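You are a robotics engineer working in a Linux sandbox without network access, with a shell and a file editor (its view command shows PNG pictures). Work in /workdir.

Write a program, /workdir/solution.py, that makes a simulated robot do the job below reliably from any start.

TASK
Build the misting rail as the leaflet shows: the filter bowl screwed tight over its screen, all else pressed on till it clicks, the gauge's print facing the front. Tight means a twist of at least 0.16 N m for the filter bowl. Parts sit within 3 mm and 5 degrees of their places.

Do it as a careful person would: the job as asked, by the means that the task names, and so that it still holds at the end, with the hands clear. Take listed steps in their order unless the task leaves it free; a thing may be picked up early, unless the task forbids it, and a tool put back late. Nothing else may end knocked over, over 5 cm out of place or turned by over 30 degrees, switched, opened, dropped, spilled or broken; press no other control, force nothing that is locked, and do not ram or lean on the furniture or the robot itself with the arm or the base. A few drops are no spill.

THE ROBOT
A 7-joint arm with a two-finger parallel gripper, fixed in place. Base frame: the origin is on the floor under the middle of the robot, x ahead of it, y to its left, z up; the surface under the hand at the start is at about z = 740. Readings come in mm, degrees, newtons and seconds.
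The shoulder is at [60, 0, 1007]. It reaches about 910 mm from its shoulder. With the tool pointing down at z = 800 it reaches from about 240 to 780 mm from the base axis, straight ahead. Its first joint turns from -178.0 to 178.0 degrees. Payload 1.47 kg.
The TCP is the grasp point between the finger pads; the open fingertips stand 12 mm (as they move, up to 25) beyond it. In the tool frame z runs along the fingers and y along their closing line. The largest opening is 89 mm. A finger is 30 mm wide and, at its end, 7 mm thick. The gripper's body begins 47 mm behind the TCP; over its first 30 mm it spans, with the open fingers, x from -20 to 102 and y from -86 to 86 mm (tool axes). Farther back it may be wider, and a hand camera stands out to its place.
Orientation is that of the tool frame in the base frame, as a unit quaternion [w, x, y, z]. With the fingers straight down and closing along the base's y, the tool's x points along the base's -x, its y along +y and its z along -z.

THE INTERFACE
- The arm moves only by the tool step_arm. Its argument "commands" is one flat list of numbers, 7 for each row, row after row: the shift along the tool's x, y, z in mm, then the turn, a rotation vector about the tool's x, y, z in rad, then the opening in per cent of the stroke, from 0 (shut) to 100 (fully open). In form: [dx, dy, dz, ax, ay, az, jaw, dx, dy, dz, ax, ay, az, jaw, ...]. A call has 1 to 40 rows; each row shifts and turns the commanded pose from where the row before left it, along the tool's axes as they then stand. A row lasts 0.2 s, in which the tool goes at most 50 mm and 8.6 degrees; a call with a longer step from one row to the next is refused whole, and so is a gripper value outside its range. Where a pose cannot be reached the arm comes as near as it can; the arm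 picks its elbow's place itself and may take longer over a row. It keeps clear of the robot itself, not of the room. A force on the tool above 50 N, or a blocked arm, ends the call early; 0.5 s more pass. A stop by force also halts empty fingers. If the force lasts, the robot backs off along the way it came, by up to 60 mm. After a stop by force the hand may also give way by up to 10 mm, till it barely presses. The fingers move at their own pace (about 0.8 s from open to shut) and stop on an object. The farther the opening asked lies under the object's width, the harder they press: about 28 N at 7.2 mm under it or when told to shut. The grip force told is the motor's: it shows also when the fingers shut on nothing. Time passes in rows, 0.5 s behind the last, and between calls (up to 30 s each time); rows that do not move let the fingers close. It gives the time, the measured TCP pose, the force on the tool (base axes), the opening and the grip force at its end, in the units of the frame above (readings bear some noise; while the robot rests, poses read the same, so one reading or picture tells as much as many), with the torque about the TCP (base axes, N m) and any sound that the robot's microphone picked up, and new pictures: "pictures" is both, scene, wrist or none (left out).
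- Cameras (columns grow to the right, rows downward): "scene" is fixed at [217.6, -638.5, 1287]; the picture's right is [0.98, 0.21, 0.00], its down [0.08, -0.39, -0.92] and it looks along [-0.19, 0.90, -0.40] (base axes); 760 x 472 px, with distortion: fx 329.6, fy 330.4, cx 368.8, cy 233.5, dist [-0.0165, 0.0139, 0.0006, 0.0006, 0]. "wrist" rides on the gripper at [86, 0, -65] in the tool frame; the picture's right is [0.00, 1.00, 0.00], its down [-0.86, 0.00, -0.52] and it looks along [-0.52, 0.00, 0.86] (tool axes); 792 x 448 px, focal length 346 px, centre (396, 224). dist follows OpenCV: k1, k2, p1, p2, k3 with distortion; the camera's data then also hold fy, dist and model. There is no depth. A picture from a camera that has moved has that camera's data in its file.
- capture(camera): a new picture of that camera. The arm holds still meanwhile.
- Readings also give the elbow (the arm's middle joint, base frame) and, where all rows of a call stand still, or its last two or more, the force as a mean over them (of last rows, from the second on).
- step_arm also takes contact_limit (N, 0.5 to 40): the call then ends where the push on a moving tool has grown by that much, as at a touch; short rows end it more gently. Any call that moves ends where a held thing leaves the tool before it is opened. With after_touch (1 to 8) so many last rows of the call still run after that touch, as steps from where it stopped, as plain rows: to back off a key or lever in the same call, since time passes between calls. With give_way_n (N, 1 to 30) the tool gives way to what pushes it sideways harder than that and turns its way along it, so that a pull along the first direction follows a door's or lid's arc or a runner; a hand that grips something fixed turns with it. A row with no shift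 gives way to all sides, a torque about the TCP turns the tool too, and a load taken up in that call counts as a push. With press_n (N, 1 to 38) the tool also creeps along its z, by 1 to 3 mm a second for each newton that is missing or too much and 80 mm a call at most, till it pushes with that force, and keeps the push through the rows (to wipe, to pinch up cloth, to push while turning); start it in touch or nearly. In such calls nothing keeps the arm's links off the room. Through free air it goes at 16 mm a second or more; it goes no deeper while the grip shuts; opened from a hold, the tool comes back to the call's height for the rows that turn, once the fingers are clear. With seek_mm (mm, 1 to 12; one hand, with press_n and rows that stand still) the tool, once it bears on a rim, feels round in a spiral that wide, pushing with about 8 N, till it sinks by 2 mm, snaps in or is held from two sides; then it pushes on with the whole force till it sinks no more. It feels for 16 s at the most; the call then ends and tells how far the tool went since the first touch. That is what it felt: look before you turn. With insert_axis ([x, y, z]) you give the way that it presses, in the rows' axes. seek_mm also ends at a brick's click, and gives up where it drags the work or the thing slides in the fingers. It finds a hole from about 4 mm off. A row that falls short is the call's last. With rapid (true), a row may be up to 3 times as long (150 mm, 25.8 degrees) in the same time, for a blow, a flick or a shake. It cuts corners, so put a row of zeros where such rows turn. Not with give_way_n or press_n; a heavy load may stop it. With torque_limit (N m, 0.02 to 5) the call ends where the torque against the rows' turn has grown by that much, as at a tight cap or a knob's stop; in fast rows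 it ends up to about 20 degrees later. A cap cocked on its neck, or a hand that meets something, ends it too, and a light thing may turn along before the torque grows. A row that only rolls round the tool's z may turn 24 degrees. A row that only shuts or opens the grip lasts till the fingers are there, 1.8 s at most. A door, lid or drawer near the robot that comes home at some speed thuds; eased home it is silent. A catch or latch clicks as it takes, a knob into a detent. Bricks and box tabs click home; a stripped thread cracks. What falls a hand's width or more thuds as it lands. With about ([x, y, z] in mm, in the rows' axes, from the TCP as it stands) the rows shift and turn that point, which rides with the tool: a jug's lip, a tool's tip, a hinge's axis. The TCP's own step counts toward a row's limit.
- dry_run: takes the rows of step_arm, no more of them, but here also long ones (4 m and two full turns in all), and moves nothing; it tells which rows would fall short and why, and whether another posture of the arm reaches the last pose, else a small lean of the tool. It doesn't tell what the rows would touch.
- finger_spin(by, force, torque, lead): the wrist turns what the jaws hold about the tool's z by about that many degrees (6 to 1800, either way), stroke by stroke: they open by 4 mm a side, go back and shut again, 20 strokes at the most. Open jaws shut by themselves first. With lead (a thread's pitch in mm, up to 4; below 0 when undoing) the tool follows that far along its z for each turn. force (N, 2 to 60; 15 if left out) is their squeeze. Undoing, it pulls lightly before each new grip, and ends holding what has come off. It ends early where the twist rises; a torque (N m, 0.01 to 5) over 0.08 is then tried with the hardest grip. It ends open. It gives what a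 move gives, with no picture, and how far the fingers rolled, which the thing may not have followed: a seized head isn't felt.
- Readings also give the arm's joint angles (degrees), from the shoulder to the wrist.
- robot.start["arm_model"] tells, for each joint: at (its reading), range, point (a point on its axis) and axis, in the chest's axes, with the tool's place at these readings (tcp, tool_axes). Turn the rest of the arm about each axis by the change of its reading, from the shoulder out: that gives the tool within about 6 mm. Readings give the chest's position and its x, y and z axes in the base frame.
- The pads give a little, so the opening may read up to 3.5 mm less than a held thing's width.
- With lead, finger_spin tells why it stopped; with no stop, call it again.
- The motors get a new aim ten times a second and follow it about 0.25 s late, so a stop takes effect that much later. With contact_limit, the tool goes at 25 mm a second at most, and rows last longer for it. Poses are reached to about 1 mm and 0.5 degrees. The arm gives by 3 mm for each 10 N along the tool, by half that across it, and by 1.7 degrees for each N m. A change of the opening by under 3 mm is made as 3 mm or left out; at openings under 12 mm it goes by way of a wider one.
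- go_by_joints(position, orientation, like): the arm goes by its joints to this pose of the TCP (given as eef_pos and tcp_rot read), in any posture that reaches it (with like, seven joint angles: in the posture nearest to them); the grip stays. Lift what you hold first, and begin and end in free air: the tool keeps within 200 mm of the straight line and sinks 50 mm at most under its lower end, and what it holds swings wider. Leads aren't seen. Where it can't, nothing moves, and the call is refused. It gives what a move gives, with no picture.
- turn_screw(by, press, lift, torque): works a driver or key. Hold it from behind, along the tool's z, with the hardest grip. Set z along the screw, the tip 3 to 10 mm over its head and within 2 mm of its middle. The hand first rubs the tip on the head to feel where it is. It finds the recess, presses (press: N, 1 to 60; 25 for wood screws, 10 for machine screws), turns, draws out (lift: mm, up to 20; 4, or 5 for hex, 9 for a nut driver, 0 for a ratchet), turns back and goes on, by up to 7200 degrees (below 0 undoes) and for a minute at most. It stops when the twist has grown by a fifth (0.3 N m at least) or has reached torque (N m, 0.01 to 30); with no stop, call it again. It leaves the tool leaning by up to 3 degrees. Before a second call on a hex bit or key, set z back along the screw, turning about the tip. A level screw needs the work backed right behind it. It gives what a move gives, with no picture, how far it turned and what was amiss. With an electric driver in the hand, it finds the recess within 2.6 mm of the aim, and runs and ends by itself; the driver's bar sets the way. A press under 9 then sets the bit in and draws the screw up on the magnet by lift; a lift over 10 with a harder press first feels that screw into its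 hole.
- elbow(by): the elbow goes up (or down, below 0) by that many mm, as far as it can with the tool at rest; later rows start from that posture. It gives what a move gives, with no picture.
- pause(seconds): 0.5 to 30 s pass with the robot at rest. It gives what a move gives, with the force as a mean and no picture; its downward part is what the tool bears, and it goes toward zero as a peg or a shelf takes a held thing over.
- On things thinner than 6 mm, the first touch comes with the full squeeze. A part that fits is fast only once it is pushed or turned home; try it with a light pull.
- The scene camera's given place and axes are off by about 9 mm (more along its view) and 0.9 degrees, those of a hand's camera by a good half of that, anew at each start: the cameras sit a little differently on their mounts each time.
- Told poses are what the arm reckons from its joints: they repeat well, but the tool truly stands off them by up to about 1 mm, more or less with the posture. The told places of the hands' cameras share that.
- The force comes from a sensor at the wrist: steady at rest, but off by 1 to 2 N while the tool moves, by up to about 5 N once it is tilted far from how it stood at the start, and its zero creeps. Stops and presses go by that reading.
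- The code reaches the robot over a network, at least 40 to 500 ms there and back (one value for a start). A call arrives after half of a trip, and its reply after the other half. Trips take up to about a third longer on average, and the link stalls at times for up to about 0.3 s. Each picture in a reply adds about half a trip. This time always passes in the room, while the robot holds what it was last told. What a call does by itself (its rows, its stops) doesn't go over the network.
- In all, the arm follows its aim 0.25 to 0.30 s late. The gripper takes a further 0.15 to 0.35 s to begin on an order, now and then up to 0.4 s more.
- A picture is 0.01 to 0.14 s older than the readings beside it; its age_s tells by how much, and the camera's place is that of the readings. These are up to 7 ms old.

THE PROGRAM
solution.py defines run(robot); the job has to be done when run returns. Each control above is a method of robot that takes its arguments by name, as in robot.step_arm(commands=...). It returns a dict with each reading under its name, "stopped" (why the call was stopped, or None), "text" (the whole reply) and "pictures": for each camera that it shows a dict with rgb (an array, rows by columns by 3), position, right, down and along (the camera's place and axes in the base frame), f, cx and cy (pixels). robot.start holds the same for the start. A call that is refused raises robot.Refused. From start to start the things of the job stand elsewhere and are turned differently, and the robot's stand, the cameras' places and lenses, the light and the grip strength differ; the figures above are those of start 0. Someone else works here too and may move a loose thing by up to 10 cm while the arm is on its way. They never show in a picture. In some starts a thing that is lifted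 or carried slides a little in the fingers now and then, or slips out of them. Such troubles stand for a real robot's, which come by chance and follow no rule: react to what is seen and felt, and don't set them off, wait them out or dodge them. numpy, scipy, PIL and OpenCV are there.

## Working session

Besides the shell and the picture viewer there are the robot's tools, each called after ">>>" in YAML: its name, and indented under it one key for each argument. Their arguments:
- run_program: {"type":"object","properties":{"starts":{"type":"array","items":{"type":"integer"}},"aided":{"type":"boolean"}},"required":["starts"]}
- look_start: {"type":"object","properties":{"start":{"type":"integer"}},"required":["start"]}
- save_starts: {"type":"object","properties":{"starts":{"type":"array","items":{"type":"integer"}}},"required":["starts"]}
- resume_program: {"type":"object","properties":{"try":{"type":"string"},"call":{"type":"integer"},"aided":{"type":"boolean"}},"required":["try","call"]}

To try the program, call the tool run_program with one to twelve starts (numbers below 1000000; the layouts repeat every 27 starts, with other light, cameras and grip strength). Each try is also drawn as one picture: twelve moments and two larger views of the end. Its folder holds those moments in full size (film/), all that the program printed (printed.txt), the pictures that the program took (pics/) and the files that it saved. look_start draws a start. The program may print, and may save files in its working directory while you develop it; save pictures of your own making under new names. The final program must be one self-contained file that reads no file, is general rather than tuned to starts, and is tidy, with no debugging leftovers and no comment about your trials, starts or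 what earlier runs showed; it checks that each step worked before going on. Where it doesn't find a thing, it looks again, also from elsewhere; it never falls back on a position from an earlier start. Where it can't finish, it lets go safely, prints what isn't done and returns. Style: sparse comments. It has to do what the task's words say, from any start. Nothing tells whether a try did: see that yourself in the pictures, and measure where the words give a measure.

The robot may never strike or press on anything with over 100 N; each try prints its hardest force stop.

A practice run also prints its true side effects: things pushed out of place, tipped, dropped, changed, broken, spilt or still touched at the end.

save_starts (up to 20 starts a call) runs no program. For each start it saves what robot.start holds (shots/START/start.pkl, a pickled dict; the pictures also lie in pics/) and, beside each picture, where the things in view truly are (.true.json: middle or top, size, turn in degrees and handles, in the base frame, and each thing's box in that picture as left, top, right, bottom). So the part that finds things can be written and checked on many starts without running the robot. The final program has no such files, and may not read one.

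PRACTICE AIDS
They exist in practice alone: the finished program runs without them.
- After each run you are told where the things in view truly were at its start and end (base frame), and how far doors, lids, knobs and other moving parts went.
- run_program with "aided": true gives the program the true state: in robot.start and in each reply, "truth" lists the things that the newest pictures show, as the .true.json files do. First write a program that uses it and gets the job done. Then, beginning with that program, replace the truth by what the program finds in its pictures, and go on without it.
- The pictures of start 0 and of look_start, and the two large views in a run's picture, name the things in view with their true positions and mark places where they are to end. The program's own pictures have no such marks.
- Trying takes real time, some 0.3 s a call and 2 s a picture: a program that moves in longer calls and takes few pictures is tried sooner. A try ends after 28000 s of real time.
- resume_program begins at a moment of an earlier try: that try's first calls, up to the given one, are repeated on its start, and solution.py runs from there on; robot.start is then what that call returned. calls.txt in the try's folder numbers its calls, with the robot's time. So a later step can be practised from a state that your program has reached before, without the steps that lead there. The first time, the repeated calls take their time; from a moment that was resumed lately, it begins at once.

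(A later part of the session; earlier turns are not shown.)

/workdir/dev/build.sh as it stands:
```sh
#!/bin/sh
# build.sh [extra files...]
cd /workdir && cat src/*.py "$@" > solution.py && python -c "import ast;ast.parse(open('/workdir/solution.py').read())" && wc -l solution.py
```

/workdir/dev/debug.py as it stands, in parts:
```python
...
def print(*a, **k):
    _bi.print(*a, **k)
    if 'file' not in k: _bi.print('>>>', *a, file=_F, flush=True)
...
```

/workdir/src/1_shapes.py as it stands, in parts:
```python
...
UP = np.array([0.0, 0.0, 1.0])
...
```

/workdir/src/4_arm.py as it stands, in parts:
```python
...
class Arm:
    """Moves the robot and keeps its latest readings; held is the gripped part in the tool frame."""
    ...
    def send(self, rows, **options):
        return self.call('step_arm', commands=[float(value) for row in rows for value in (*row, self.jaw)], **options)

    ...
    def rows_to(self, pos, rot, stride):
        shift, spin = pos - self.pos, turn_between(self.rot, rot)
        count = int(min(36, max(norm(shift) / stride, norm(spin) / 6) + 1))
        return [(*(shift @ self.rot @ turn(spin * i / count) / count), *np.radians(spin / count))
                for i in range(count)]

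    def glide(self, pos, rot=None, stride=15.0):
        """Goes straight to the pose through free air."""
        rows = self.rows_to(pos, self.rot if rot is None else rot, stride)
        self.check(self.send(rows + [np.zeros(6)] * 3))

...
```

```bash
cd /workdir && cat src/4_arm.py src/5_grasps.py; cat dev/debug.py dev/x3.py dev/sum.py
```

```text
CAMERA_AT = np.array([86.0, 0.0, -65.0])
STROKE = 88.8
# How far the first joint may turn towards the mast behind the arm.
MAST = 104.0


def tool_frame(yaw, lean=0.0):
    """Fingers down with the camera on the side of yaw; lean swings the fingers to that side."""
    return np.column_stack([heading(yaw), heading(yaw - 90), -UP]) @ turn([0.0, lean, 0.0])


def hand_spheres(opening, width=None):
    """Spheres (x, y, z, radius) around the hand, while it goes from an opening to a width."""
    tip, half = fingertip(opening if width is None else width), opening / 2
    spheres = [(-44, 0, -108, 29), (92, 0, -81, 31), (55, 0, -110, 20), (0, 0, -72, 31), (0, 0, -195, 54)]
    for side in (-1, 1):
        spheres += [(x, side * (half + y), tip, 0) for x in (-15, 15) for y in (0, 7)]
        spheres += [(x, side * (half + 3.5), tip - 3.5, 3.5) for x in (-11.5, -4, 4, 11.5)]
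        spheres += [(x * (15.5 - r), side * (half + r), tip - back, r)
                    for back, r in ((11, 4.5), (21, 6), (33, 7.5)) for x in (-1, 0, 1)]
        spheres += [(x, side * (half + 13), tip - 49, 13) for x in (-5, 5)]
        spheres += [(0, side * (44 + 0.27 * opening), tip - 70, 22), (0, side * 28, -72, 31),
                    (0, side * 22, -108, 38), (0, side * 12, -150, 47)]
    return np.array(spheres, float)


class Kinematics:
    """The arm's model, for many postures at once."""

    def __init__(self, start):
        model, chest = start['arm_model'], np.array(start['chest position'])
        self.zero, self.limits = np.array(model['at']), np.array(model['range'])
        self.points, self.axes = np.array(model['point']) + chest, unit(np.array(model['axis']))
        self.tcp, self.tool = np.array(model['tcp']) + chest, np.array(model['tool_axes']).T
        self.shoulder = self.points[1]

    def forward(self, joints):
        """The tool's place and frame, and each joint's place and axis."""
        rot, shift = np.tile(np.eye(3), (len(joints), 1, 1)), np.zeros((len(joints), 3))
        points, axes = [], []
        for angle, point, axis in zip(np.radians(joints - self.zero).T, self.points, self.axes):
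            points.append(rot @ point + shift)
            axes.append(rot @ axis)
            cross = np.cross(np.eye(3), axis)
            angle = angle[:, None, None]
            rot = rot @ (np.eye(3) + np.sin(angle) * cross + (1 - np.cos(angle)) * (cross @ cross))
            shift = points[-1] - rot @ point
        return rot @ self.tcp + shift, rot @ self.tool, np.stack(points, 1), np.stack(axes, 1)

    def natural(self, pos, rot):
        """Elbow-up postures from which to look for these poses."""
        joints = np.tile([0.0, 15, 0, 95, 0, 70, 0], (len(pos), 1))
        around = bearing(pos - 200 * rot[:, :, 2] - self.shoulder)
        joints[:, 0], joints[:, 2] = np.minimum(around, MAST), np.maximum(around - MAST, 0)
        left = self.forward(joints)[1].transpose(0, 2, 1) @ rot
        joints[:, 6] = np.degrees(np.arctan2(left[:, 1, 0] - left[:, 0, 1], left[:, 0, 0] + left[:, 1, 1]))
        return joints

    def solve(self, pos, rot, near=None):
        """Postures for the poses, and what each costs in comfort (inf if out of reach)."""
        joints = self.natural(pos, rot) if near is None else np.array(np.broadcast_to(near, (len(pos), 7)))
        solved, busy = np.zeros(len(pos), bool), np.arange(len(pos))
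        for _ in range(30):
            if not len(busy):
                break
            at, facing, points, axes = self.forward(joints[busy])
            error = np.hstack([(pos[busy] - at) / 300,
                               Rotation.from_matrix(rot[busy] @ facing.transpose(0, 2, 1)).as_rotvec()])
            slope = np.concatenate([np.cross(axes, at[:, None] - points) / 300, axes], 2)
            slope[joints[busy, 0] >= MAST, 0] = 0
            step = (slope @ np.linalg.solve(slope.transpose(0, 2, 1) @ slope + 5e-4 * np.eye(6),
                                            error[..., None]))[..., 0]
            step *= np.minimum(1, 0.35 / np.maximum(np.abs(step).max(1), 1e-9))[:, None]
            joints[busy] = np.clip(joints[busy] + np.degrees(step), *self.limits.T)
            joints[:, 0] = np.minimum(joints[:, 0], MAST)
            done = norm(error) < 5e-4
            solved[busy[done]] = True
            busy = busy[~done]
        wrist = self.forward(joints)[2][:, 5] - self.shoulder
        room = np.minimum(joints - self.limits[:, 0], self.limits[:, 1] - joints).min(1)
        solved &= (room > 6) & (norm(wrist) < 645) & (norm(wrist[:, :2]) > 140)
        solved &= (norm((pos - self.shoulder)[:, :2]) > 220) & (joints[:, 5] < 117)
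        cost = (np.maximum(30 - room, 0) / 12 + np.maximum(norm(wrist) - 615, 0) / 20
                + (joints[:, 4] / 75) ** 2 + (joints[:, 2] / 60) ** 2 + np.maximum(joints[:, 5] - 100, 0) / 10)
        return joints, np.where(solved, cost, np.inf)

    def spheres(self, joints, hand):
        """Centres and radii of spheres around the forearm, the wrist and the hand."""
        pos, rot, points, axes = self.forward(joints)
        wrist, across = points[:, 5], axes[:, 5]
        back = axes[:, 4] * np.sign(((points[:, 3] - wrist) * axes[:, 4]).sum(1))[:, None]
        links = [(wrist + side * across, 48) for side in (-70, -25, 25, 70)]
        links += [(wrist + up * back + side * across, 52) for up in (70, 140) for side in (-45, 45)]
        links += [(wrist + 230 * back, 65), (points[:, 3], 80), (pos - 247 * rot[:, :, 2], 54)]
        centres = np.concatenate([placed(hand, pos, rot), np.stack([at for at, _ in links], 1)], 1)
        return centres, np.r_[hand[:, 3], [radius for _, radius in links]]

    def gaps(self, joints, hand, solids):
        """The least gap from the arm and the given hand spheres to the solids and the bench."""
        centres, radii = self.spheres(joints, hand)
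        return np.minimum(clearance(centres, radii, solids), (centres[..., 2] - radii).min(1) - BENCH)

    def reach_down(self, height):
        """How far from the shoulder the tool can point straight down at this height."""
        radii = np.arange(500.0, 800.0, 2.0)
        pos = [*self.shoulder[:2], height] + radii[:, None] * heading(0.0)
        return radii[np.isfinite(self.solve(pos, np.tile(tool_frame(0.0), (len(pos), 1, 1)))[1])].max()

    def radius(self, points):
        return norm((points - self.shoulder)[..., :2])


class Arm:
    """Moves the robot and keeps its latest readings; held is the gripped part in the tool frame."""

    def __init__(self, robot):
        self.robot, self.kin, self.camera = robot, Kinematics(robot.start), Camera()
        self.held, self.held_width, self.clicks = None, 0.0, 0
        self.note(robot.start)
        self.jaw = min(100.0, 100 * self.opening / STROKE)

    def note(self, reply):
        self.pos, self.rot = np.array(reply['eef_pos'], float), quaternion_frame(reply['tcp_rot'])
        self.joints, self.opening = np.array(reply['joint angles'], float), reply['gripper_width']
        self.force = np.array(reply.get('mean force', reply['ft_force']), float)
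        self.clicks += any(word in str(reply.get('heard')) for word in ('snap', 'click'))
        if self.held and self.opening < self.held_width - 6:
            kind, self.held = self.held.kind, None
            raise Trouble(f'the {kind} left the fingers', self.pos)
        return reply

    def call(self, control, **arguments):
        try:
            return self.note(getattr(self.robot, control)(**arguments))
        except self.robot.Refused as refusal:
            raise Trouble(f'{control} was refused: {refusal}') from None

    def check(self, reply):
        if reply['stopped']:
            self.rest()
            raise Trouble(reply['stopped'])

    def send(self, rows, **options):
        return self.call('step_arm', commands=[float(value) for row in rows for value in (*row, self.jaw)], **options)

    def rest(self, rows=2, **options):
        return self.send(np.zeros((rows, 6)), **options)

    def look(self):
        return View(self.rest(pictures='wrist'), self.camera)

    def open(self, opening):
        self.held, self.jaw = None, float(np.clip(100 * opening / STROKE, 0, 100))
        if abs(opening - self.opening) > 1.5:
            self.rest(1)
            self.rest()

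    def shut(self):
        self.open(0.0)

    def rows_to(self, pos, rot, stride):
        shift, spin = pos - self.pos, turn_between(self.rot, rot)
        count = int(min(36, max(norm(shift) / stride, norm(spin) / 6) + 1))
        return [(*(shift @ self.rot @ turn(spin * i / count) / count), *np.radians(spin / count))
                for i in range(count)]

    def glide(self, pos, rot=None, stride=15.0):
        """Goes straight to the pose through free air."""
        rows = self.rows_to(pos, self.rot if rot is None else rot, stride)
        self.check(self.send(rows + [np.zeros(6)] * 3))

    def home_in(self, pos, rot):
        """Glides to the pose and takes out what error is left."""
        for _ in range(3):
            self.glide(pos, rot)
            if norm(pos - self.pos) < 0.3:
                break

    def feel(self, pos, limit=4.0, stride=4.0):
        """Goes towards pos and stops at a touch; tells whether there was one."""
        reply = self.send(self.rows_to(pos, self.rot, stride), contact_limit=limit)
        self.rest()
        return bool(reply['stopped'])

    def nudge(self, shift):
        self.send([(*(shift @ self.rot), 0, 0, 0), np.zeros(6), np.zeros(6)])

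    def hemmed_in(self, way, zero):
        """Whether something stops the tool within a few mm when it goes that way."""
        for steps in range(1, 4):
            self.nudge(1.2 * way)
            stopped = (zero - self.force) @ way > 2
            if stopped:
                break
        self.nudge(-1.2 * steps * way)
        return stopped

    def bear(self, force, zero, until=lambda: False):
        """Goes up or down, giving way sideways, till the tool bears down with that force."""
        for _ in range(25):
            push = self.force - zero
            if until() or (abs(push[2] - force) < 1.2 and norm(push[:2]) < 2.5):
                break
            self.nudge(np.clip([0.35, 0.35, 0.8] * (push - force * UP), (-2.5, -2.5, -3), (2.5, 2.5, 10)))

    def spheres(self):
        hand = hand_spheres(self.opening)
        return np.vstack([hand, part_spheres(self.held)]) if self.held else hand

    def raised(self, joints):
        """Postures above this one, some of them drawn in as well."""
        pos, rot = self.kin.forward(joints[None])[:2]
        inward = -heading(bearing(pos[0] - self.kin.shoulder))
        moves = np.array([up * UP + back * inward for up, back in
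                          ((40, 0), (90, 0), (160, 0), (50, 50), (110, 70), (190, 110), (290, 180), (290, 40))])
        found, cost = self.kin.solve(pos + moves, np.repeat(rot, len(moves), 0), joints)
        return list(found[np.isfinite(cost)])

    def route(self, goal, solids):
        """Postures to pass so that turning the joints evenly keeps clear of everything."""
        spheres, stops = self.spheres(), [self.joints, goal]
        ends = self.kin.forward(np.array(stops))[0]
        end_gaps = self.kin.gaps(np.array(stops), spheres, solids)
        firsts, lasts = self.raised(self.joints), self.raised(goal)
        stops += firsts + lasts

        @functools.cache
        def is_clear(first, last, widening):
            """The gap asked for widens with the distance from the route's ends."""
            a, b = stops[first], stops[last]
            path = np.linspace(a, b, int(np.abs((b - a) * [2, 2, 1, 2, 1, 1, 0.6]).max() / 2) + 3)
            away = norm(self.kin.forward(path)[0][:, None] - ends)
            needed = (np.minimum(0.6 * end_gaps, end_gaps - 1) + widening * away).min(1)
            return (self.kin.gaps(path, spheres, solids) >= np.minimum(needed, 10 + 40 * widening)).all()

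        outs = [()] + [(i,) for i in range(2, 2 + len(firsts))]
        ins = [()] + [(i,) for i in range(2 + len(firsts), len(stops))]
        ways = [(0, *a, *b, 1) for a in outs for b in ins]
        ways.sort(key=lambda way: sum(10 + norm(stops[i] - stops[j]) for i, j in zip(way, way[1:])))
        for widening, way in itertools.product((0.3, 0.1), ways):
            if all(is_clear(*leg, widening) for leg in zip(way, way[1:])):
                return [stops[i] for i in way[1:]]
        raise Trouble('no clear way for the arm')

    def stages(self, start, goal, halvings=3):
        """The postures on the way to the goal, in halves where the tool would stray far from a line."""
        joints = np.linspace(start, goal, 15)
        path = self.kin.forward(joints)[0]
        stray = norm(path - np.linspace(path[0], path[-1], 15)).max()
        if halvings and (stray > 120 or path[:, 2].min() < min(path[0, 2], path[-1, 2]) - 25):
            return self.stages(start, joints[7], halvings - 1) + self.stages(joints[7], goal, halvings - 1)
        return [joints]

    def swing(self, goal):
        for joints in self.stages(self.joints, goal):
            path, rots = self.kin.forward(joints)[:2]
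            orientation = np.roll(Rotation.from_matrix(rots[-1]).as_quat(), 1)
            try:
                self.check(self.note(self.robot.go_by_joints(
                    position=path[-1].tolist(), orientation=orientation.tolist(), like=joints[-1].tolist())))
            except self.robot.Refused:
                for pos, rot in zip(path[2::2], rots[2::2]):
                    self.glide(pos, rot, stride=30)
            if norm(self.pos - path[-1]) > 20:
                raise Trouble('the arm fell short')

    def travel(self, goal, solids):
        for stop in self.route(goal, solids):
            self.swing(stop)

    def viewpoints(self, target, distance, solids):
        """Postures from which the camera sees the target, their comfort costs and their tool frames."""
        rots = np.array([tool_frame(yaw, lean) for yaw in range(0, 360, 15) for lean in (-20, 0, 20, 40, 60)])
        sight = rots @ turn([0.0, -24.0, 0.0])[:, 2]
        pos = target - distance * sight - rots @ CAMERA_AT
        joints, cost = self.kin.solve(pos, rots)
        cost[self.kin.gaps(joints, self.spheres(), solids) < 20] = np.inf
        line = target - sight[:, None] * np.arange(50, distance, 10.0)[:, None]
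        cost += 3 * (clearance(line, np.full(line.shape[1], 14.0), solids) < 0)
        good = np.isfinite(cost)
        return joints[good], cost[good], rots[good], sight[good]


ROLLS = turn(np.arange(0.0, 360.0, 10.0)[:, None] * UP)
SPARE = 12.0
LIFT = 45.0


class Hold:
    """A way to have a part in the fingers; part is given in the tool frame."""

    def __init__(self, part, width, cost=0.0):
        self.part, self.width, self.cost = part, width, cost
        self.skew = abs(part.axis[1]) > 0.3
        self.lean = np.degrees(np.arctan2(part.axis[0], -part.axis[2]))

    def tool_pose(self, part, roll=np.eye(3)):
        rot = part.rot @ roll @ self.part.rot.T
< truncated lines 301-311 >
...([(x, 0, tip - depth) for x in range(-14, 15) for depth in range(-14, 28)])
    for lean in range(-180, 180, 15):
        rot = turn([0.0, 180.0 - lean, 0.0])
        axis, side = rot[:, 2], rot[:, 0] * np.sign(rot[2, 0])
        feet = spots - axis * (low + high) / 2
        line = feet[:, None] + np.linspace(low, high, 21)[:, None] * axis
        inside = np.minimum(15 - np.abs(line[..., 0]), np.minimum(tip - line[..., 2], line[..., 2] - tip + 34))
        contact = np.clip(inside / 4, 0, 1).mean(1) * (high - low)
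        cost = 12 / np.maximum(contact, 0.1) + norm(spots - [0, 0, tip - 10]) / 20
        top = feet[:, 2] + min(z * axis[2] - r * abs(axis[0]) for r, z in shape.profile)
        cost[(top < -38) | (contact < 4)] = np.inf
        along, across = ((corners - feet[:, None]) @ direction for direction in (axis, side))
        past_end = -along.min(1) if axis[2] < 0 else along.max(1) - shape.length
        past_side = across.max(1) - shape.radius
        picks = set()
        for end_room, side_room in itertools.product((-99, 2.5), (-99, 2.5, 6)):
            allowed = np.where((past_end <= -end_room) & (past_side <= -side_room), cost, np.inf)
            if np.isfinite(allowed.min()):
                picks.add(allowed.argmin())
        found += [Hold(Part(kind, feet[i], rot), width, cost[i]) for i in sorted(picks)]
    return found + ([] if 'riser' in kind else skew_holds(kind))


def skew_holds(kind):
    """Holds across the ends or corners of a lying part, good only to fetch it nearer."""
    shape, found = SHAPES[kind], []
    for lean, skew in itertools.product(range(-45, 61, 15), np.arange(22.5, 360, 22.5)):
        level, up = turn([0.0, -lean, 0.0])[:, 0], -turn([0.0, -lean, 0.0])[:, 2]
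        along, across, _ = heading(skew)
        axis = along * level + [0, across, 0]
        width = shape.length * abs(across) + 2 * shape.radius * abs(along)
        corner = np.array([-15 * np.sign(lean), 0, fingertip(min(width, 2 * shape.radius))])
        rise = min(shape.radius - 2.5, 12)
        reach = np.clip(rise / np.tan(np.radians(max(abs(lean), 1))), 0, 30) - rise * np.tan(np.radians(abs(lean)))
        middle = corner + rise * up + np.sign(lean) * reach / 2 * level
        if skew != 180:
            part = Part(kind, middle - axis * shape.length / 2, np.column_stack([np.cross(up, axis), up, axis]))
            found.append(Hold(part, width, 5 if abs(along) < 0.1 or abs(across) < 0.5 else 7))
    return found


def touch_hold(kind, lean, x, cost, spin=0.0):
    """The shut fingers on a point, which meets their end x mm from its middle."""
    return Hold(Part(kind, [x, 0, fingertip(0)], turn([0.0, 180.0 - lean, 0.0]) @ turn(spin * UP)), 0.0, cost)


def way_out(rot):
    """The most upward direction in which open fingers slide off a part."""
    closing = rot[..., 1]
    return unit(UP - closing * closing[..., 2:])


def crowding(gap, blocked):
    return np.where(gap > 1, 4 * (np.maximum(14 - gap, 0) / 12) ** 2, blocked)


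def grasp_costs(kin, part, ways, obstacles, rolls=ROLLS):
    """For each hold and roll about the part's axis: a cost, and the posture just above the grasp.

    obstacles are pairs of a solid and the cost of being blocked by it.
    """
    poses = [hold.tool_pose(part, rolls) for hold in ways]
    hands = [hand_spheres(hold.width + SPARE, hold.width) for hold in ways]
    centres, radii = np.concatenate([placed(hand, *pose) for hand, pose in zip(hands, poses)]), hands[0][:, 3]
    pos, rot = (np.concatenate(column) for column in zip(*poses))
    floor = (centres[..., 2] - radii - np.minimum(radii / 4, 8)).min(1) - BENCH
    sideways = np.repeat([0.03 if hold.skew else 0.5 for hold in ways], len(rolls))
    left = np.flatnonzero((floor > 1.5) & (np.abs(rot[:, 2, 1]) < sideways))
    cost, above = np.full(len(pos), np.inf), np.zeros((len(pos), 7))
    joints, cost[left] = kin.solve(pos[left], rot[left])
    joints, left = joints[np.isfinite(cost[left])], left[np.isfinite(cost[left])]
    if len(left):
        out = way_out(rot[left])
        above[left], strain = kin.solve(pos[left] + LIFT * out, rot[left], joints)
        cost[left] = np.maximum(cost[left], strain)
        links, link_radii = kin.spheres(joints, hands[0][:0])
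        cost[left[(links[..., 2] - link_radii).min(1) < BENCH + 10]] = np.inf
        for solid, blocked in obstacles:
            gaps = [clearance(centres[left] + rise * out[:, None], radii, [solid], 14)
                    for rise in np.linspace(0, LIFT, 4)]
            cost[left] += crowding(np.min([*gaps, clearance(links, link_radii + 6, [solid], 14)], 0), blocked)
    return cost.reshape(len(ways), -1), above.reshape(len(ways), -1, 7)


def fitting_cost(hold):
    """What counts against fitting a part in this hold; the bowl is screwed on straight from above."""
    if hold.skew or abs(hold.lean) > (3 if 'bowl' in hold.part.kind else 100):
        return np.inf
    return abs(hold.lean) / 45 + 3 * (hold.lean < -25) + 6 * (hold.lean < -50)


import pickle as _pk, time as _tm, traceback as _tb
np.set_printoptions(precision=1, suppress=True, linewidth=200)
_LOG, _J = [], []
_F = open('log.txt', 'w')
def _say(*a): print(f"[{_J[0].arm.clock:.0f}]", *a, flush=True, file=_F)
import builtins as _bi
def print(*a, **k):
    _bi.print(*a, **k)
    if 'file' not in k: _bi.print('>>>', *a, file=_F, flush=True)
def _fmt(x):
    if isinstance(x, Part): return f"{x.kind}@{x.foot.round(1)}" + ('' if x.axis[2] > .9999 else f"/{x.axis.round(2).tolist()}")
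    if isinstance(x, Hold): return f"hold({'skew ' if x.skew else ''}{x.lean:.0f},w{x.width:.0f},c{x.cost:.1f})"
    if isinstance(x, (tuple, list)): return '(' + ' '.join(_fmt(y) for y in x) + ')'
    if isinstance(x, np.ndarray): return str(x.round(1)) if x.ndim == 1 and len(x) < 4 else '.'
    if isinstance(x, (float, np.floating)): return f"{x:.2f}"
    return str(x) if isinstance(x, (int, str, bool, np.bool_)) or x is None else '.'
_note = Arm.note
def _n(self, reply):
    self.clock = reply['clock']
    if _J and (reply.get('heard') or (reply.get('stopped') and 'changed by as much' not in reply['stopped'])): _say('   !', reply.get('heard'), reply.get('stopped'))
    if _J and self.held and reply['gripper_width'] < self.held_width - 6:
        _say('  LOST', self.held.kind, 'from', self.pos, 'at', np.array(reply['eef_pos']), [f.name for f in _tb.extract_stack()[-8:-1]], reply['text'][-300:].replace('\n', ' | '))
    return _note(self, reply)
Arm.note = _n
_rest = Arm.rest
def _r(self, rows=2, **o):
    reply = _rest(self, rows, **o)
    if o.get('pictures'):
        e = {k: v for k, v in reply.items() if k != 'text'}; e['pictures'] = {'wrist': dict(reply['pictures']['wrist'])}
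        e['pictures']['wrist']['rgb'] = cv2.imencode('.png', reply['pictures']['wrist']['rgb'])[1]
        h = self.held; b = _J[0].bench
        e['dev'] = dict(held=h and (h.kind, h.foot, h.rot), mount=self.camera.mount.copy(), bench=self.camera.bench, done=b.done, rail=b.rail and b.rail.pose,
                        loose=[(p.kind, p.foot, p.rot) for p in b.loose], who=[f.name for f in _tb.extract_stack()[-7:-1]])
        _LOG.append(e); self.npic = len(_LOG) - 1
        if h and reply.get('truth'):
            w = h.carried(self.pos, self.rot); T = reply['truth']; T = T['things'] if isinstance(T, dict) else T
            T = [t for t in T if t['name'] == h.kind]
            if T:
                t = min(T, key=lambda t: norm(np.array(t['centre']) - w.middle)); d = np.array(t['centre']) - w.middle
                _say(f"  TRUTH #{self.npic} {h.kind} d(tool) {d @ self.rot} dz {d[2]:.1f} tilt {t['tilt']} (thought {np.degrees(np.arccos(np.clip(w.axis[2], -1, 1))):.0f}) lean {Hold(h, 0).lean:.0f}")
    return reply
Arm.rest = _r
def _trace(cls, name, args=True, after=None):
    f = getattr(cls, name) if cls else globals()[name]
    def g(*a, **k):
        t = _tm.process_time(); r = f(*a, **k); t = _tm.process_time() - t
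        _say(name, _fmt(a[1:] if cls else a) if args else '', '->', _fmt(r), after(*a) if after else '', f"{t:.0f}s" if t > 2 else ''); return r
    setattr(cls, name, g) if cls else globals().__setitem__(name, g)
_trace(Job, 'survey', after=lambda j: f"rail {j.bench.rail.pose} mount {j.arm.camera.mount} lf {len(j.bench.leaflets)//2} spots {len(j.bench.spots)} missing {j.bench.missing()}")
_trace(Bench, 'plan'); _trace(Bench, 'plan_drag'); _trace(Job, 'touch'); _trace(Bench, 'plan_slide'); _trace(Job, 'locate_rail', after=lambda j: j.bench.rail.pose)
_trace(Bench, 'adopt', False, after=lambda b, *a: b.missing()); _trace(Job, 'examine', after=lambda *a: f'#{_J[0].arm.npic}')
_trace(None, 'sight', False, after=lambda *a: f"#{_J[0].arm.npic}")
_sh = sight_held
def sight_held(views, held):
    r = _sh(views, held); view = views[0]
    _say(f"  held #{_J[0].arm.npic} n{len(views)} m{rate([view], r.carried(view.tool_pos, view.tool_rot)):.2f} dmid(tool) {r.middle - held.middle} tip {Hold(r, 0).lean - Hold(held, 0).lean:.1f}"); return r
_rd = read_dial
def read_dial(views, g):
    r = _rd(views, g); _say(f"  dial {bearing(r.rot[:, 0]):.1f} (was {bearing(g.rot[:, 0]):.1f})"); return r
_trace(Job, 'sight_support', False); _trace(Job, 'press_on_top', False); _trace(Job, 'screw_tight', False, after=lambda j, *a: j.arm.pos[2] - LIFT)
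_trace(Job, 'set_down', False, after=lambda j, *a: _fmt(j.bench.loose[-1]))
_shut = Arm.shut
def _s(self): _shut(self); _say('  shut', self.opening)
Arm.shut = _s
_feel = Arm.feel
def _f(self, pos, *a, **k):
    r = _feel(self, pos, *a, **k)
    if r or norm(self.pos - pos) > 1.5 or self.held: _say('  feel', r, 'left', self.pos - pos, 'F', self.force)
    return r
Arm.feel = _f
_bear = Arm.bear
def _b(self, force, zero, *a):
    p, t = self.pos, self.clock; _bear(self, force, zero, *a)
    _say(f'  bear {force}: moved', self.pos - p, 'F', self.force - zero, f'{self.clock - t:.0f}s')
Arm.bear = _b
_trace(Job, 'caught', False, after=lambda j, *a: f"z {j.arm.held.carried(j.arm.pos, j.arm.rot).foot[2]:.1f}"); _trace(Job, 'put_back')
_seat = Job.seat_held
def _sd(self, seat, *a):
    r = _seat(self, seat, *a); self.aimed = seat; return r
Job.seat_held = _sd
_lg = Job.let_go
def _l(self, zero):
    a = self.arm; _bear(a, .5, zero)
    if getattr(self, 'aimed', None) and a.held:
        d = a.held.carried(a.pos, a.rot).foot - self.aimed.foot; lv = np.cross(a.rot[:, 1], UP)
        _say(f"  LANDED {a.held.kind} lean {Hold(a.held, 0).lean:.0f} err x {d @ lv:.1f} y {d @ a.rot[:, 1]:.1f} z {d[2]:.1f}"); self.aimed = None
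    _lg(self, zero)
Job.let_go = _l
_call = Arm.call
def _c(self, control, **a):
    z = self.pos[2]; r = _call(self, control, **a)
    if control == 'finger_spin': _say('  spin', a, f'z {z:.1f} -> {self.pos[2]:.1f}', {k: v for k, v in r.items() if k not in ('text', 'joint angles', 'chest axes', 'chest position', 'elbow', 'eef_pos', 'tcp_rot', 'truth', 'pictures', 'clock')})
    return r
Arm.call = _c
_ph = Job.press_home
def _p(self, zero, force, depth):
    _say(f'  press from depth allowance {depth:.1f}'); return _ph(self, zero, force, depth)
Job.press_home = _p
_gl = Arm.glide
def _g(self, pos, rot=None, stride=15.0):
    return _gl(self, pos, rot, stride)
Arm.glide = _g
_init = Job.__init__
class _R:
    def __init__(s, robot): s._r = robot; s.n = 0
    def __getattr__(s, name):
        f = getattr(s._r, name)
        if name in ('start', 'Refused'): return f
        def g(**k):
            s.n += 1
            if s.n > 2500: raise KeyboardInterrupt
            try: return f(**k)
            except s._r.Refused as e:
                _say('  refusal', name, str(e)[:300], _J[0].arm.joints, np.array(k.get('like', 0))); raise
        return g
def _i(self, robot): _init(self, _R(robot)); _J[:] = [self]; _LOG.clear()
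Job.__init__ = _i
_run = run
def run(robot):
    try: _run(robot)
    except BaseException: print(_tb.format_exc())
    finally:
        _pk.dump(_LOG, open('L.pkl', 'wb')); _say('END done', _J[0].bench.done, 'cpu', round(_tm.process_time()))


_DONE = set(); _DROP = [None]; _rise = Job.rise; _ns = Job.next_step
def _release(a, rng, kick):
    a.jaw = 100 * (a.opening + 5) / STROKE
    kind, a.held = a.held.kind, None
    a.robot.step_arm(commands=[0, 0, 0, 0, 0, 0, a.jaw] * 2 + [*(np.r_[rng.normal(0, kick, 2), 8] @ a.rot), 0, 0, 0, a.jaw] * 2); a.rest(6)
    raise Trouble(f'TEST dropped the {kind}', a.pos)
def _dr(self):
    a = self.arm
    if a.held and _DROP[0] is not None:
        rng, _DROP[0] = _DROP[0], None
        a.glide(a.pos + rng.uniform(18, 45) * UP, stride=8); _release(a, rng, 7)
    _rise(self)
Job.rise = _dr
def _n3(self):
    b, a = self.bench, self.arm; kind = STEPS[b.done][0]
    if b.done == 0: _DONE.clear(); _DROP[0] = None
    if b.done in _DONE or a.held or b.missing() or not 4 <= b.done <= 9: return _ns(self)
    _DONE.add(b.done); rng = np.random.default_rng(int(abs(b.rail.pose[0]) * 100) + b.done)
    if b.done in (5, 6, 9):
        _DROP[0] = rng; return _ns(self)
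    part = self.find(kind)
    for _ in range(3000):
        base = b.strip.board if rng.random() < .5 else b.rail.plate
        c = base.origin + base.rot @ [rng.uniform(-80, 80), rng.choice([-1, 1]) * (base.high[1] + SHAPES[kind].radius + rng.uniform(1, 4)), 0]
        q = resting(kind, c, heading(bearing(base.rot[:, 0]) + rng.choice([0, 180]))); sp = part_spheres(q)
        if clearance(sp[None, :, :3], sp[:, 3] * .85, b.solids(part))[0] > 0 and self.kin.radius(c) < 640:
            q = q.nudged((base.high[2] + base.origin[2] - BENCH) * UP)
            pl = b.plan(part, q)
            if pl and pl[3] is None: break
    hold, stop = self.take(part, q)
    q = self.carry(hold, q); self.aim(q, 0); _say('TEST lays', _fmt(q)); _release(a, rng, 0)
Job.next_step = _n3
_n4 = Job.next_step
def _n5(self):
    b = self.bench
    if b.done == 5 and any('short' in p.kind and p.axis[2] < .9 for p in b.loose): _DONE.add(5)
    return _n4(self)
Job.next_step = _n5
import sys,re,glob
import numpy as np
for d in sorted(glob.glob(f'/workdir/runs/{sys.argv[1]}_start*'),key=lambda d:int(d.split('start')[1])):
    L=open(d+'/log.txt').read().splitlines(); print('==',d.split('/')[-1],L[-1], 'refusals',sum('refusal' in l for l in L),'setdowns',sum('set_down' in l[:20] for l in L))
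    for i,l in enumerate(L):
        show='>>> S' in l or 'LOST' in l or 'press_on_top ' in l[:25] or 'Error' in l or ('caught' in l and 'False' in l) or 'plan_slide' in l or (' ! ' in l and 'snap None' not in l and 'torque asked' not in l and 'click None' not in l)
        m=re.search(r'TRUTH.*d\(tool\) \[(.*)\] dz .* tilt (\d+) \(thought (\d+)',l)
        if m and (np.linalg.norm(np.array(m[1].split(),float))>2.8 or abs(int(m[2])-int(m[3]))>3): show=True; l+=L[i+1][6:]
        m=re.search(r'held #.*dmid\(tool\) \[(.*)\] tip (.*)',l)
        if m and (np.linalg.norm(np.array(m[1].split(),float))>2.8 or abs(float(m[2]))>3): show=True
        if show: print('  ',l[:int(sys.argv[2]) if len(sys.argv)>2 else 170])
```

```bash
cd /workdir && ls runs | tail -5; grep -n "plan_drag\|touch\|bear 4\|>>>" runs/041_start9/log.txt | cut -c1-220 | sed -n 1,60p; ls runs/041_start9; sed -n 1,3p runs/041_start9/calls.txt | cut -c1-300; grep -n "press_n" runs/041_start9/calls.txt | cut -c1-200
```

```text
040_start8
041_start11
041_start2
041_start22
041_start9
86:>>> Setback: TEST dropped the short riser.
103:[664] plan_drag (short riser@[581.3 215.3 748.4]/[-0.23, 0.97, 0.0]) -> (. ([571.5 247.3 781.6] .) [ 11.6 -43.5   0. ])  5s
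105:[687] touch ([571.5 247.3 781.6] .) -> [-0.5 -1.5 -0.1]  
106:[688]   bear 4: moved [ 1.1  0.3 -0.3] F [0.8 0.2 3.8] 1s
107:>>> Setback: the short riser had to be dragged clear.
111:[757] plan_drag (short riser@[583.2 183.2 748.4]/[-0.22, 0.98, 0.0]) -> (. ([579.  200.6 781.3] .) [ 11.6 -43.5   0. ])  5s
113:[783] touch ([579.  200.6 781.3] .) -> [ 0.3 -0.4  0.1]  
114:[784]   bear 4: moved [ 0.5  0.1 -0.2] F [-0.8  0.   4.7] 1s
115:>>> Setback: the short riser had to be dragged clear.
119:[850] plan_drag (short riser@[588.8 169.9 748.4]/[-0.25, 0.97, 0.0]) -> (. ([579.5 206.6 781.3] .) [ 11.6 -43.5   0. ])  4s
121:[876] touch ([579.5 206.6 781.3] .) -> [ 0.2 -0.3  0.1]  
122:[878]   bear 4: moved [ 0.   0.3 -0.3] F [-0.3 -0.3  4.1] 1s
123:>>> Setback: the short riser had to be dragged clear.
129:[955] plan_drag (short riser@[591.5 143.3 748.4]/[-0.23, 0.97, 0.0]) -> (. ([581.7 179.8 781.3] .) [ 22.5 -39.    0. ])  4s
131:[983] touch ([581.7 179.8 781.3] .) -> [ 0.2 -0.5  0.2]  
132:[984]   bear 4: moved [ 1.5  0.4 -0.4] F [-0.5 -0.1  4.2] 1s
133:>>> Setback: the short riser had to be dragged clear.
137:[1042] plan_drag (short riser@[605.  121.3 748.4]/[-0.31, 0.95, 0.0]) -> (. ([594.6 153.  781.7] .) [ 22.5 -39.    0. ])  4s
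139:[1070] touch ([594.6 153.  781.7] .) -> [ 0.3 -0.8 -0. ]  
140:[1071]   bear 4: moved [0.7 0.3 0.1] F [-0.8 -0.2  4.5] 1s
141:>>> Setback: the short riser had to be dragged clear.
171:>>> Setback: TEST dropped the long riser.
193:>>> Setback: TEST dropped the long riser.
197:[1470] plan_drag (long riser@[603.5 205.2 748.4]/[0.44, -0.9, 0.0]) -> (. ([627.  157.  781.7] .) [-22.5 -39.    0. ])  4s
199:[1498] touch ([627.  157.  781.7] .) -> [-0.2  1.1  1.1]  
200:[1499]   bear 4: moved [1.2 0.6 0.4] F [-0.5  0.2  4.1] 1s
201:>>> Setback: the long riser had to be dragged clear.
205:[1564] plan_drag (long riser@[603.7 205.1 748.4]/[0.44, -0.9, 0.0]) -> (. ([627.2 157.  781.7] .) [-22.5 -39.    0. ])  4s
207:[1587] touch ([627.2 157.  781.7] .) -> [-0.1  0.8  0.9]  
208:[1588]   bear 4: moved [1.1 0.4 0.3] F [-0.5  0.2  4.2] 1s
209:>>> Setback: the long riser had to be dragged clear.
213:[1656] plan_drag (long riser@[603.8 205.1 748.4]/[0.44, -0.9, 0.0]) -> (. ([627.4 157.  781.7] .) [-22.5 -39.    0. ])  4s
215:[1679] touch ([627.4 157.  781.7] .) -> [-0.1  1.   1. ]  
216:[1680]   bear 4: moved [1.  0.  0.1] F [-0.5  0.3  4.4] 1s
217:>>> Setback: the long riser had to be dragged clear.
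221:[1745] plan_drag (long riser@[604.4 204.8 748.4]/[0.44, -0.9, 0.0]) -> (. ([627.9 156.6 781.7] .) [-22.5 -39.    0. ])  3s
223:[1767] touch ([627.9 156.6 781.7] .) -> [0.2 0.9 0.9]  
224:[1768]   bear 4: moved [0.4 0.3 0. ] F [-0.6  0.4  4.2] 1s
225:>>> Setback: the long riser had to be dragged clear.
229:[1833] plan_drag (long riser@[604.4 204.5 748.4]/[0.44, -0.9, 0.0]) -> (. ([628.  156.5 781.7] .) [-22.5 -39.    0. ])  4s
231:[1855] touch ([628.  156.5 781.7] .) -> [0.2 1.  0.9]  
232:[1857]   bear 4: moved [0.6 0.5 0.2] F [-0.7  0.1  4.1] 1s
233:>>> Setback: the long riser had to be dragged clear.
237:[1922] plan_drag (long riser@[604.6 204.6 748.4]/[0.44, -0.9, 0.01]) -> (. ([628.2 156.5 782.1] .) [-22.5 -39.    0. ])  4s
239:[1946] touch ([628.2 156.5 782.1] .) -> [-0.1  0.9  0.9]  
240:[1947]   bear 4: moved [1.2 0.6 0.1] F [-0.4  0.4  4.2] 1s
241:>>> Setback: the long riser had to be dragged clear.
245:[2013] plan_drag (long riser@[604.7 204.4 748.4]/[0.44, -0.9, 0.0]) -> (. ([628.4 156.3 781.7] .) [-22.5 -39.    0. ])  4s
247:[2036] touch ([628.4 156.3 781.7] .) -> [-0.1  1.1  0.9]  
248:[2038]   bear 4: moved [1.  0.6 0.1] F [-0.3  0.3  4.2] 1s
249:>>> Setback: the long riser had to be dragged clear.
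253:[2102] plan_drag (long riser@[604.7 204.3 748.4]/[0.44, -0.9, 0.0]) -> (. ([628.4 156.3 781.7] .) [-22.5 -39.    0. ])  4s
255:[2126] touch ([628.4 156.3 781.7] .) -> [-0.   1.2  1. ]  
256:[2127]   bear 4: moved [ 0.7  0.2 -0.3] F [ 0.1 -0.6  4.1] 1s
257:>>> Setback: the long riser had to be dragged clear.
261:[2195] plan_drag (long riser@[604.9 204.3 748.4]/[0.44, -0.9, 0.0]) -> (. ([628.5 156.2 781.7] .) [-31.8 -31.8   0. ])  4s
263:[2217] touch ([628.5 156.2 781.7] .) -> [-0.3  1.4  1.3]  
264:[2218]   bear 4: moved [ 0.2  0.  -0.1] F [-0.8  0.3  4.4] 1s
265:>>> Setback: the long riser had to be dragged clear.
266:>>> Not fitted: long riser, orange nozzle, orange nozzle, blue nozzle, blue nozzle
L.pkl
calls.txt
film
film.png
log.txt
pics
printed.txt
solution.py
1 3.8 s go_by_joints
2 4.9 s step_arm
3 6.5 s go_by_joints
```

```bash
cd /workdir && sed -n 196,207p runs/041_start9/log.txt | cut -c1-200; grep -n "survey" runs/041_start9/log.txt | cut -c1-200; awk '$2>1490 && $2<1512' runs/041_start9/calls.txt; cat dev/lv.py | head -40
```

```text
[1470] plan (long riser@[603.5 205.2 748.4]/[0.44, -0.9, 0.0] long riser@[634.6 260.3 776. ] ()) -> None  3s
[1470] plan_drag (long riser@[603.5 205.2 748.4]/[0.44, -0.9, 0.0]) -> (. ([627.  157.  781.7] .) [-22.5 -39.    0. ])  4s
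[1498]   feel True left [-0.1  0.2  7.5] F [-0.1  0.9  1.1]
[1498] touch ([627.  157.  781.7] .) -> [-0.2  1.1  1.1]  
[1499]   bear 4: moved [1.2 0.6 0.4] F [-0.5  0.2  4.1] 1s
>>> Setback: the long riser had to be dragged clear.
[1564] examine (long riser@[602.9 204.4 748.4]/[0.49, -0.87, 0.0] 0.56) -> (0.69 long riser@[603.7 205.1 748.4]/[0.44, -0.9, 0.0]) #105 3s
[1564] adopt  -> None [] 
[1564] plan (long riser@[603.7 205.1 748.4]/[0.44, -0.9, 0.0] long riser@[634.6 260.3 776. ] ()) -> None  3s
[1564] plan_drag (long riser@[603.7 205.1 748.4]/[0.44, -0.9, 0.0]) -> (. ([627.2 157.  781.7] .) [-22.5 -39.    0. ])  4s
[1587]   feel True left [-0.  -0.2  7.5] F [0.1 0.9 1.3]
[1587] touch ([627.2 157.  781.7] .) -> [-0.1  0.8  0.9]  
2:[87] survey () -> None rail [717.  126.3 115.8] mount [ 0.4 -1.6  5.3  0.5  0.2  0.3] lf 2 spots 1096 missing [] 27s
638 1490.1 s go_by_joints
639 1492.0 s step_arm
640 1493.5 s step_arm
641 1495.0 s step_arm
642 1496.7 s step_arm
643 1497.8 s step_arm
644 1499.1 s step_arm
645 1506.7 s step_arm
646 1507.8 s step_arm
647 1510.3 s step_arm
648 1511.4 s step_arm
exec(open('/workdir/dev/env.py').read())
def rundir(r): return sorted(glob.glob(f'/workdir/runs/*{r}'))[-1]
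_C={}
def getview(r,i):
    d=rundir(r)
    if d not in _C: _C[d]=pickle.load(open(d+'/L.pkl','rb'))
    e=dict(_C[d][i]); w=dict(e['pictures']['wrist']); w['rgb']=cv2.imdecode(w['rgb'],1); e['pictures']={'wrist':w}
    cam=Camera(); cam.mount=e['dev']['mount'].copy(); cam.bench=e['dev']['bench']; v=View(e,cam); D=e['dev']
    v.held=D['held'] and Part(*D['held']); v.loose=[Part(*p) for p in D['loose']]; v.who=D['who']
    b=Bench(None); b.rail=None if D['rail'] is None else Rail(*D['rail']); b.done=D['done']; b.loose=v.loose; v.b=b
    return v
def overlay(v,sc=1.0):
    im=cv2.resize((255*(v.rgb[...,::-1]/255.)**.8).astype(np.uint8),None,fx=sc,fy=sc,interpolation=cv2.INTER_CUBIC)
    P=v.loose+([v.held.carried(v.tool_pos,v.tool_rot)] if v.held else [])+([v.b.top(i) for i in range(7)] if v.b.rail else [])
    for p in P:
        if (p.middle-v.pose()[0])@v.pose()[1][:,2]<30: continue
        for u in (v.project(p.foot+outline(v,p,(),6)[0]@p.rot.T)+.5)*sc-.5: cv2.circle(im,(int(u[0]*8),int(u[1]*8)),6,(0,255,0),-1,cv2.LINE_AA,3)
    return im
if __name__=='__main__':
    r=sys.argv[1]; mode=sys.argv[2]; ims=[]
    for i in map(int,sys.argv[3:]):
        v=getview(r,i)
        ims.append(label(overlay(v,1.6)[:560,353:913].copy() if mode=='c' else overlay(v,.8),f"{i} {v.who[-2]}"))
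    sheet(ims,min(len(ims),3))
```

```bash
cd /workdir && python dev/lv.py 041_start9 f 103 104 105 && cat > dev/y1.py <<'E'

def run(robot):
    arm = Arm(robot); arm.jaw = 0.0
    np.set_printoptions(precision=1, suppress=True)
    print(arm.pos, arm.rot.round(2), arm.force)
    shift = np.array([-22.5, -39, 0])
    for i in range(5):
        r = arm.send(arm.rows_to(arm.pos + shift / 5, arm.rot, 1.3), press_n=5, give_way_n=10, insert_axis=(-UP @ arm.rot).tolist())
        print(arm.pos, arm.force, r['stopped'])
    arm.glide(arm.pos + 45 * UP)
E
dev/build.sh dev/y1.py
```

```text
2137 solution.py
```

View /workdir/pics/m.png

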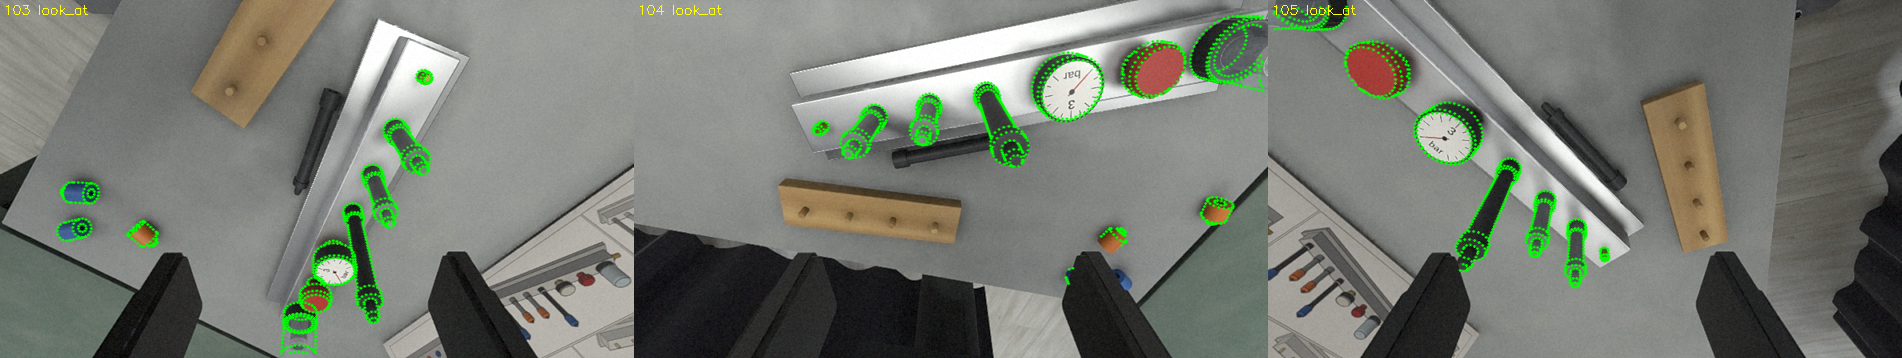

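>>> resume_program:
  try: "041_start9"
  call: 644
  aided: true

```text
start 9: the program ran to its end; ended at 1515 s after 6 calls; force stops 0; side effects: none; picture: runs/042_start9/film.png
truly, at the start (base frame, mm): mist manifold middle [719.0, 123.0, 768.0], turned 116.0 degrees; filter screen middle [559.0, 482.0, 757.0], turned -60.0 degrees; filter bowl middle [775.0, 439.0, 759.0], turned -172.0 degrees; valve wheel middle [700.0, 507.0, 753.0], turned -13.0 degrees; pressure gauge middle [645.0, 378.0, 755.0], turned 58.0 degrees; long riser middle [530.0, 282.0, 808.0], turned -84.0 degrees; blue nozzle middle [495.0, -42.0, 750.0], turned -141.0 degrees; short riser middle [544.0, 151.0, 788.0], turned -84.0 degrees; orange nozzle middle [571.0, -48.0, 750.0], turned -15.0 degrees; short riser middle [540.0, 195.0, 788.0], turned -84.0 degrees; orange nozzle middle [629.0, -132.0, 750.0], turned -161.0 degrees; long riser middle [535.0, 238.0, 808.0], turned -84.0 degrees; blue nozzle middle [509.0, -96.0, 750.0], turned -120.0 degrees; pale slat middle [723.0, -395.0, 747.0], turned 1.0 degrees
truly, at the end (base frame, mm): mist manifold middle [702.0, 121.0, 768.0], turned 116.0 degrees; filter screen middle [759.0, 1.0, 801.0], turned -101.0 degrees; filter bowl middle [759.0, 1.0, 804.0], turned -47.0 degrees; valve wheel middle [735.0, 51.0, 789.0], turned -118.0 degrees; pressure gauge middle [711.0, 101.0, 791.0], turned 115.0 degrees; long riser middle [690.0, 146.0, 830.0], turned -101.0 degrees; blue nozzle middle [495.0, -42.0, 750.0], turned -141.0 degrees; short riser middle [653.0, 222.0, 810.0], turned 133.0 degrees; orange nozzle middle [571.0, -48.0, 750.0], turned -15.0 degrees; short riser middle [672.0,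 184.0, 810.0], turned -109.0 degrees; long riser middle [628.0, 157.0, 748.0], turned 25.0 degrees; blue nozzle middle [509.0, -96.0, 750.0], turned -120.0 degrees; peg strip middle [538.0, 217.0, 753.0], turned -84.0 degrees; misting rail leaflet middle [992.0, 221.0, 873.0], turned -79.0 degrees
[628.5 157.  782.5] [[-0.5 -0.9  0.2]
 [-0.8  0.5  0.4]
 [-0.4 -0.  -0.9]] [-0.5  1.5  5.2]
[622.5 150.5 780.5] [-2.   2.4  4.3] None
[617.7 141.5 774.6] [-1.   1.7  3.5] None
[613.4 133.4 770.4] [0.  1.1 1.4] None
[609.6 125.3 768.3] [0.6 2.6 4.1] None
[604.9 118.8 768.3] [0.8 3.4 5.2] None
```

```bash
cd /workdir && cat > dev/y1.py <<'E'

def run(robot):
    arm = Arm(robot); arm.jaw = 0.0
    np.set_printoptions(precision=1, suppress=True)
    shift = 45 * np.array([-.9, -.44, 0])
    for i in range(5):
        r = arm.send(arm.rows_to(arm.pos + shift / 5, arm.rot, 1.3), press_n=5, give_way_n=10, insert_axis=(-UP @ arm.rot).tolist())
        print(arm.pos, arm.force, r['stopped'])
    arm.glide(arm.pos + 45 * UP)
E
dev/build.sh dev/y1.py
```

```text
2136 solution.py
```

>>> resume_program:
  try: "041_start9"
  call: 644

```text
start 9: the program ran to its end; ended at 1515 s after 6 calls; force stops 0; side effects: none; picture: runs/043_start9/film.png
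truly, at the start (base frame, mm): mist manifold middle [719.0, 123.0, 768.0], turned 116.0 degrees; filter screen middle [559.0, 482.0, 757.0], turned -60.0 degrees; filter bowl middle [775.0, 439.0, 759.0], turned -172.0 degrees; valve wheel middle [700.0, 507.0, 753.0], turned -13.0 degrees; pressure gauge middle [645.0, 378.0, 755.0], turned 58.0 degrees; long riser middle [530.0, 282.0, 808.0], turned -84.0 degrees; blue nozzle middle [495.0, -42.0, 750.0], turned -141.0 degrees; short riser middle [544.0, 151.0, 788.0], turned -84.0 degrees; orange nozzle middle [571.0, -48.0, 750.0], turned -15.0 degrees; short riser middle [540.0, 195.0, 788.0], turned -84.0 degrees; orange nozzle middle [629.0, -132.0, 750.0], turned -161.0 degrees; long riser middle [535.0, 238.0, 808.0], turned -84.0 degrees; blue nozzle middle [509.0, -96.0, 750.0], turned -120.0 degrees; pale slat middle [723.0, -395.0, 747.0], turned 1.0 degrees
truly, at the end (base frame, mm): mist manifold middle [702.0, 121.0, 768.0], turned 116.0 degrees; filter screen middle [759.0, 1.0, 801.0], turned -101.0 degrees; filter bowl middle [759.0, 1.0, 804.0], turned -47.0 degrees; valve wheel middle [735.0, 51.0, 789.0], turned -118.0 degrees; pressure gauge middle [711.0, 101.0, 791.0], turned 115.0 degrees; long riser middle [690.0, 146.0, 830.0], turned -101.0 degrees; blue nozzle middle [495.0, -42.0, 750.0], turned -141.0 degrees; short riser middle [653.0, 222.0, 810.0], turned 133.0 degrees; orange nozzle middle [571.0, -48.0, 750.0], turned -15.0 degrees; short riser middle [672.0, 184.0, 810.0], turned -109.0 degrees; long riser middle [605.0, 146.0, 748.0], turned -154.0 degrees; blue nozzle middle [509.0, -96.0, 750.0], turned -120.0 degrees; peg strip middle [538.0, 217.0, 753.0], turned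 -84.0 degrees; misting rail leaflet middle [992.0, 221.0, 873.0], turned -79.0 degrees
[619.2 152.5 780.9] [-1.4  1.3  3.8] None
[610.8 148.4 778.8] [-1.3  1.2  4.3] None
[602.6 144.4 776.7] [-1.1  1.7  3.6] None
[594.4 138.9 773.8] [-0.7  0.9  3.1] None
[586.8 134.7 771.3] [-0.8  1.4  2.9] None
```

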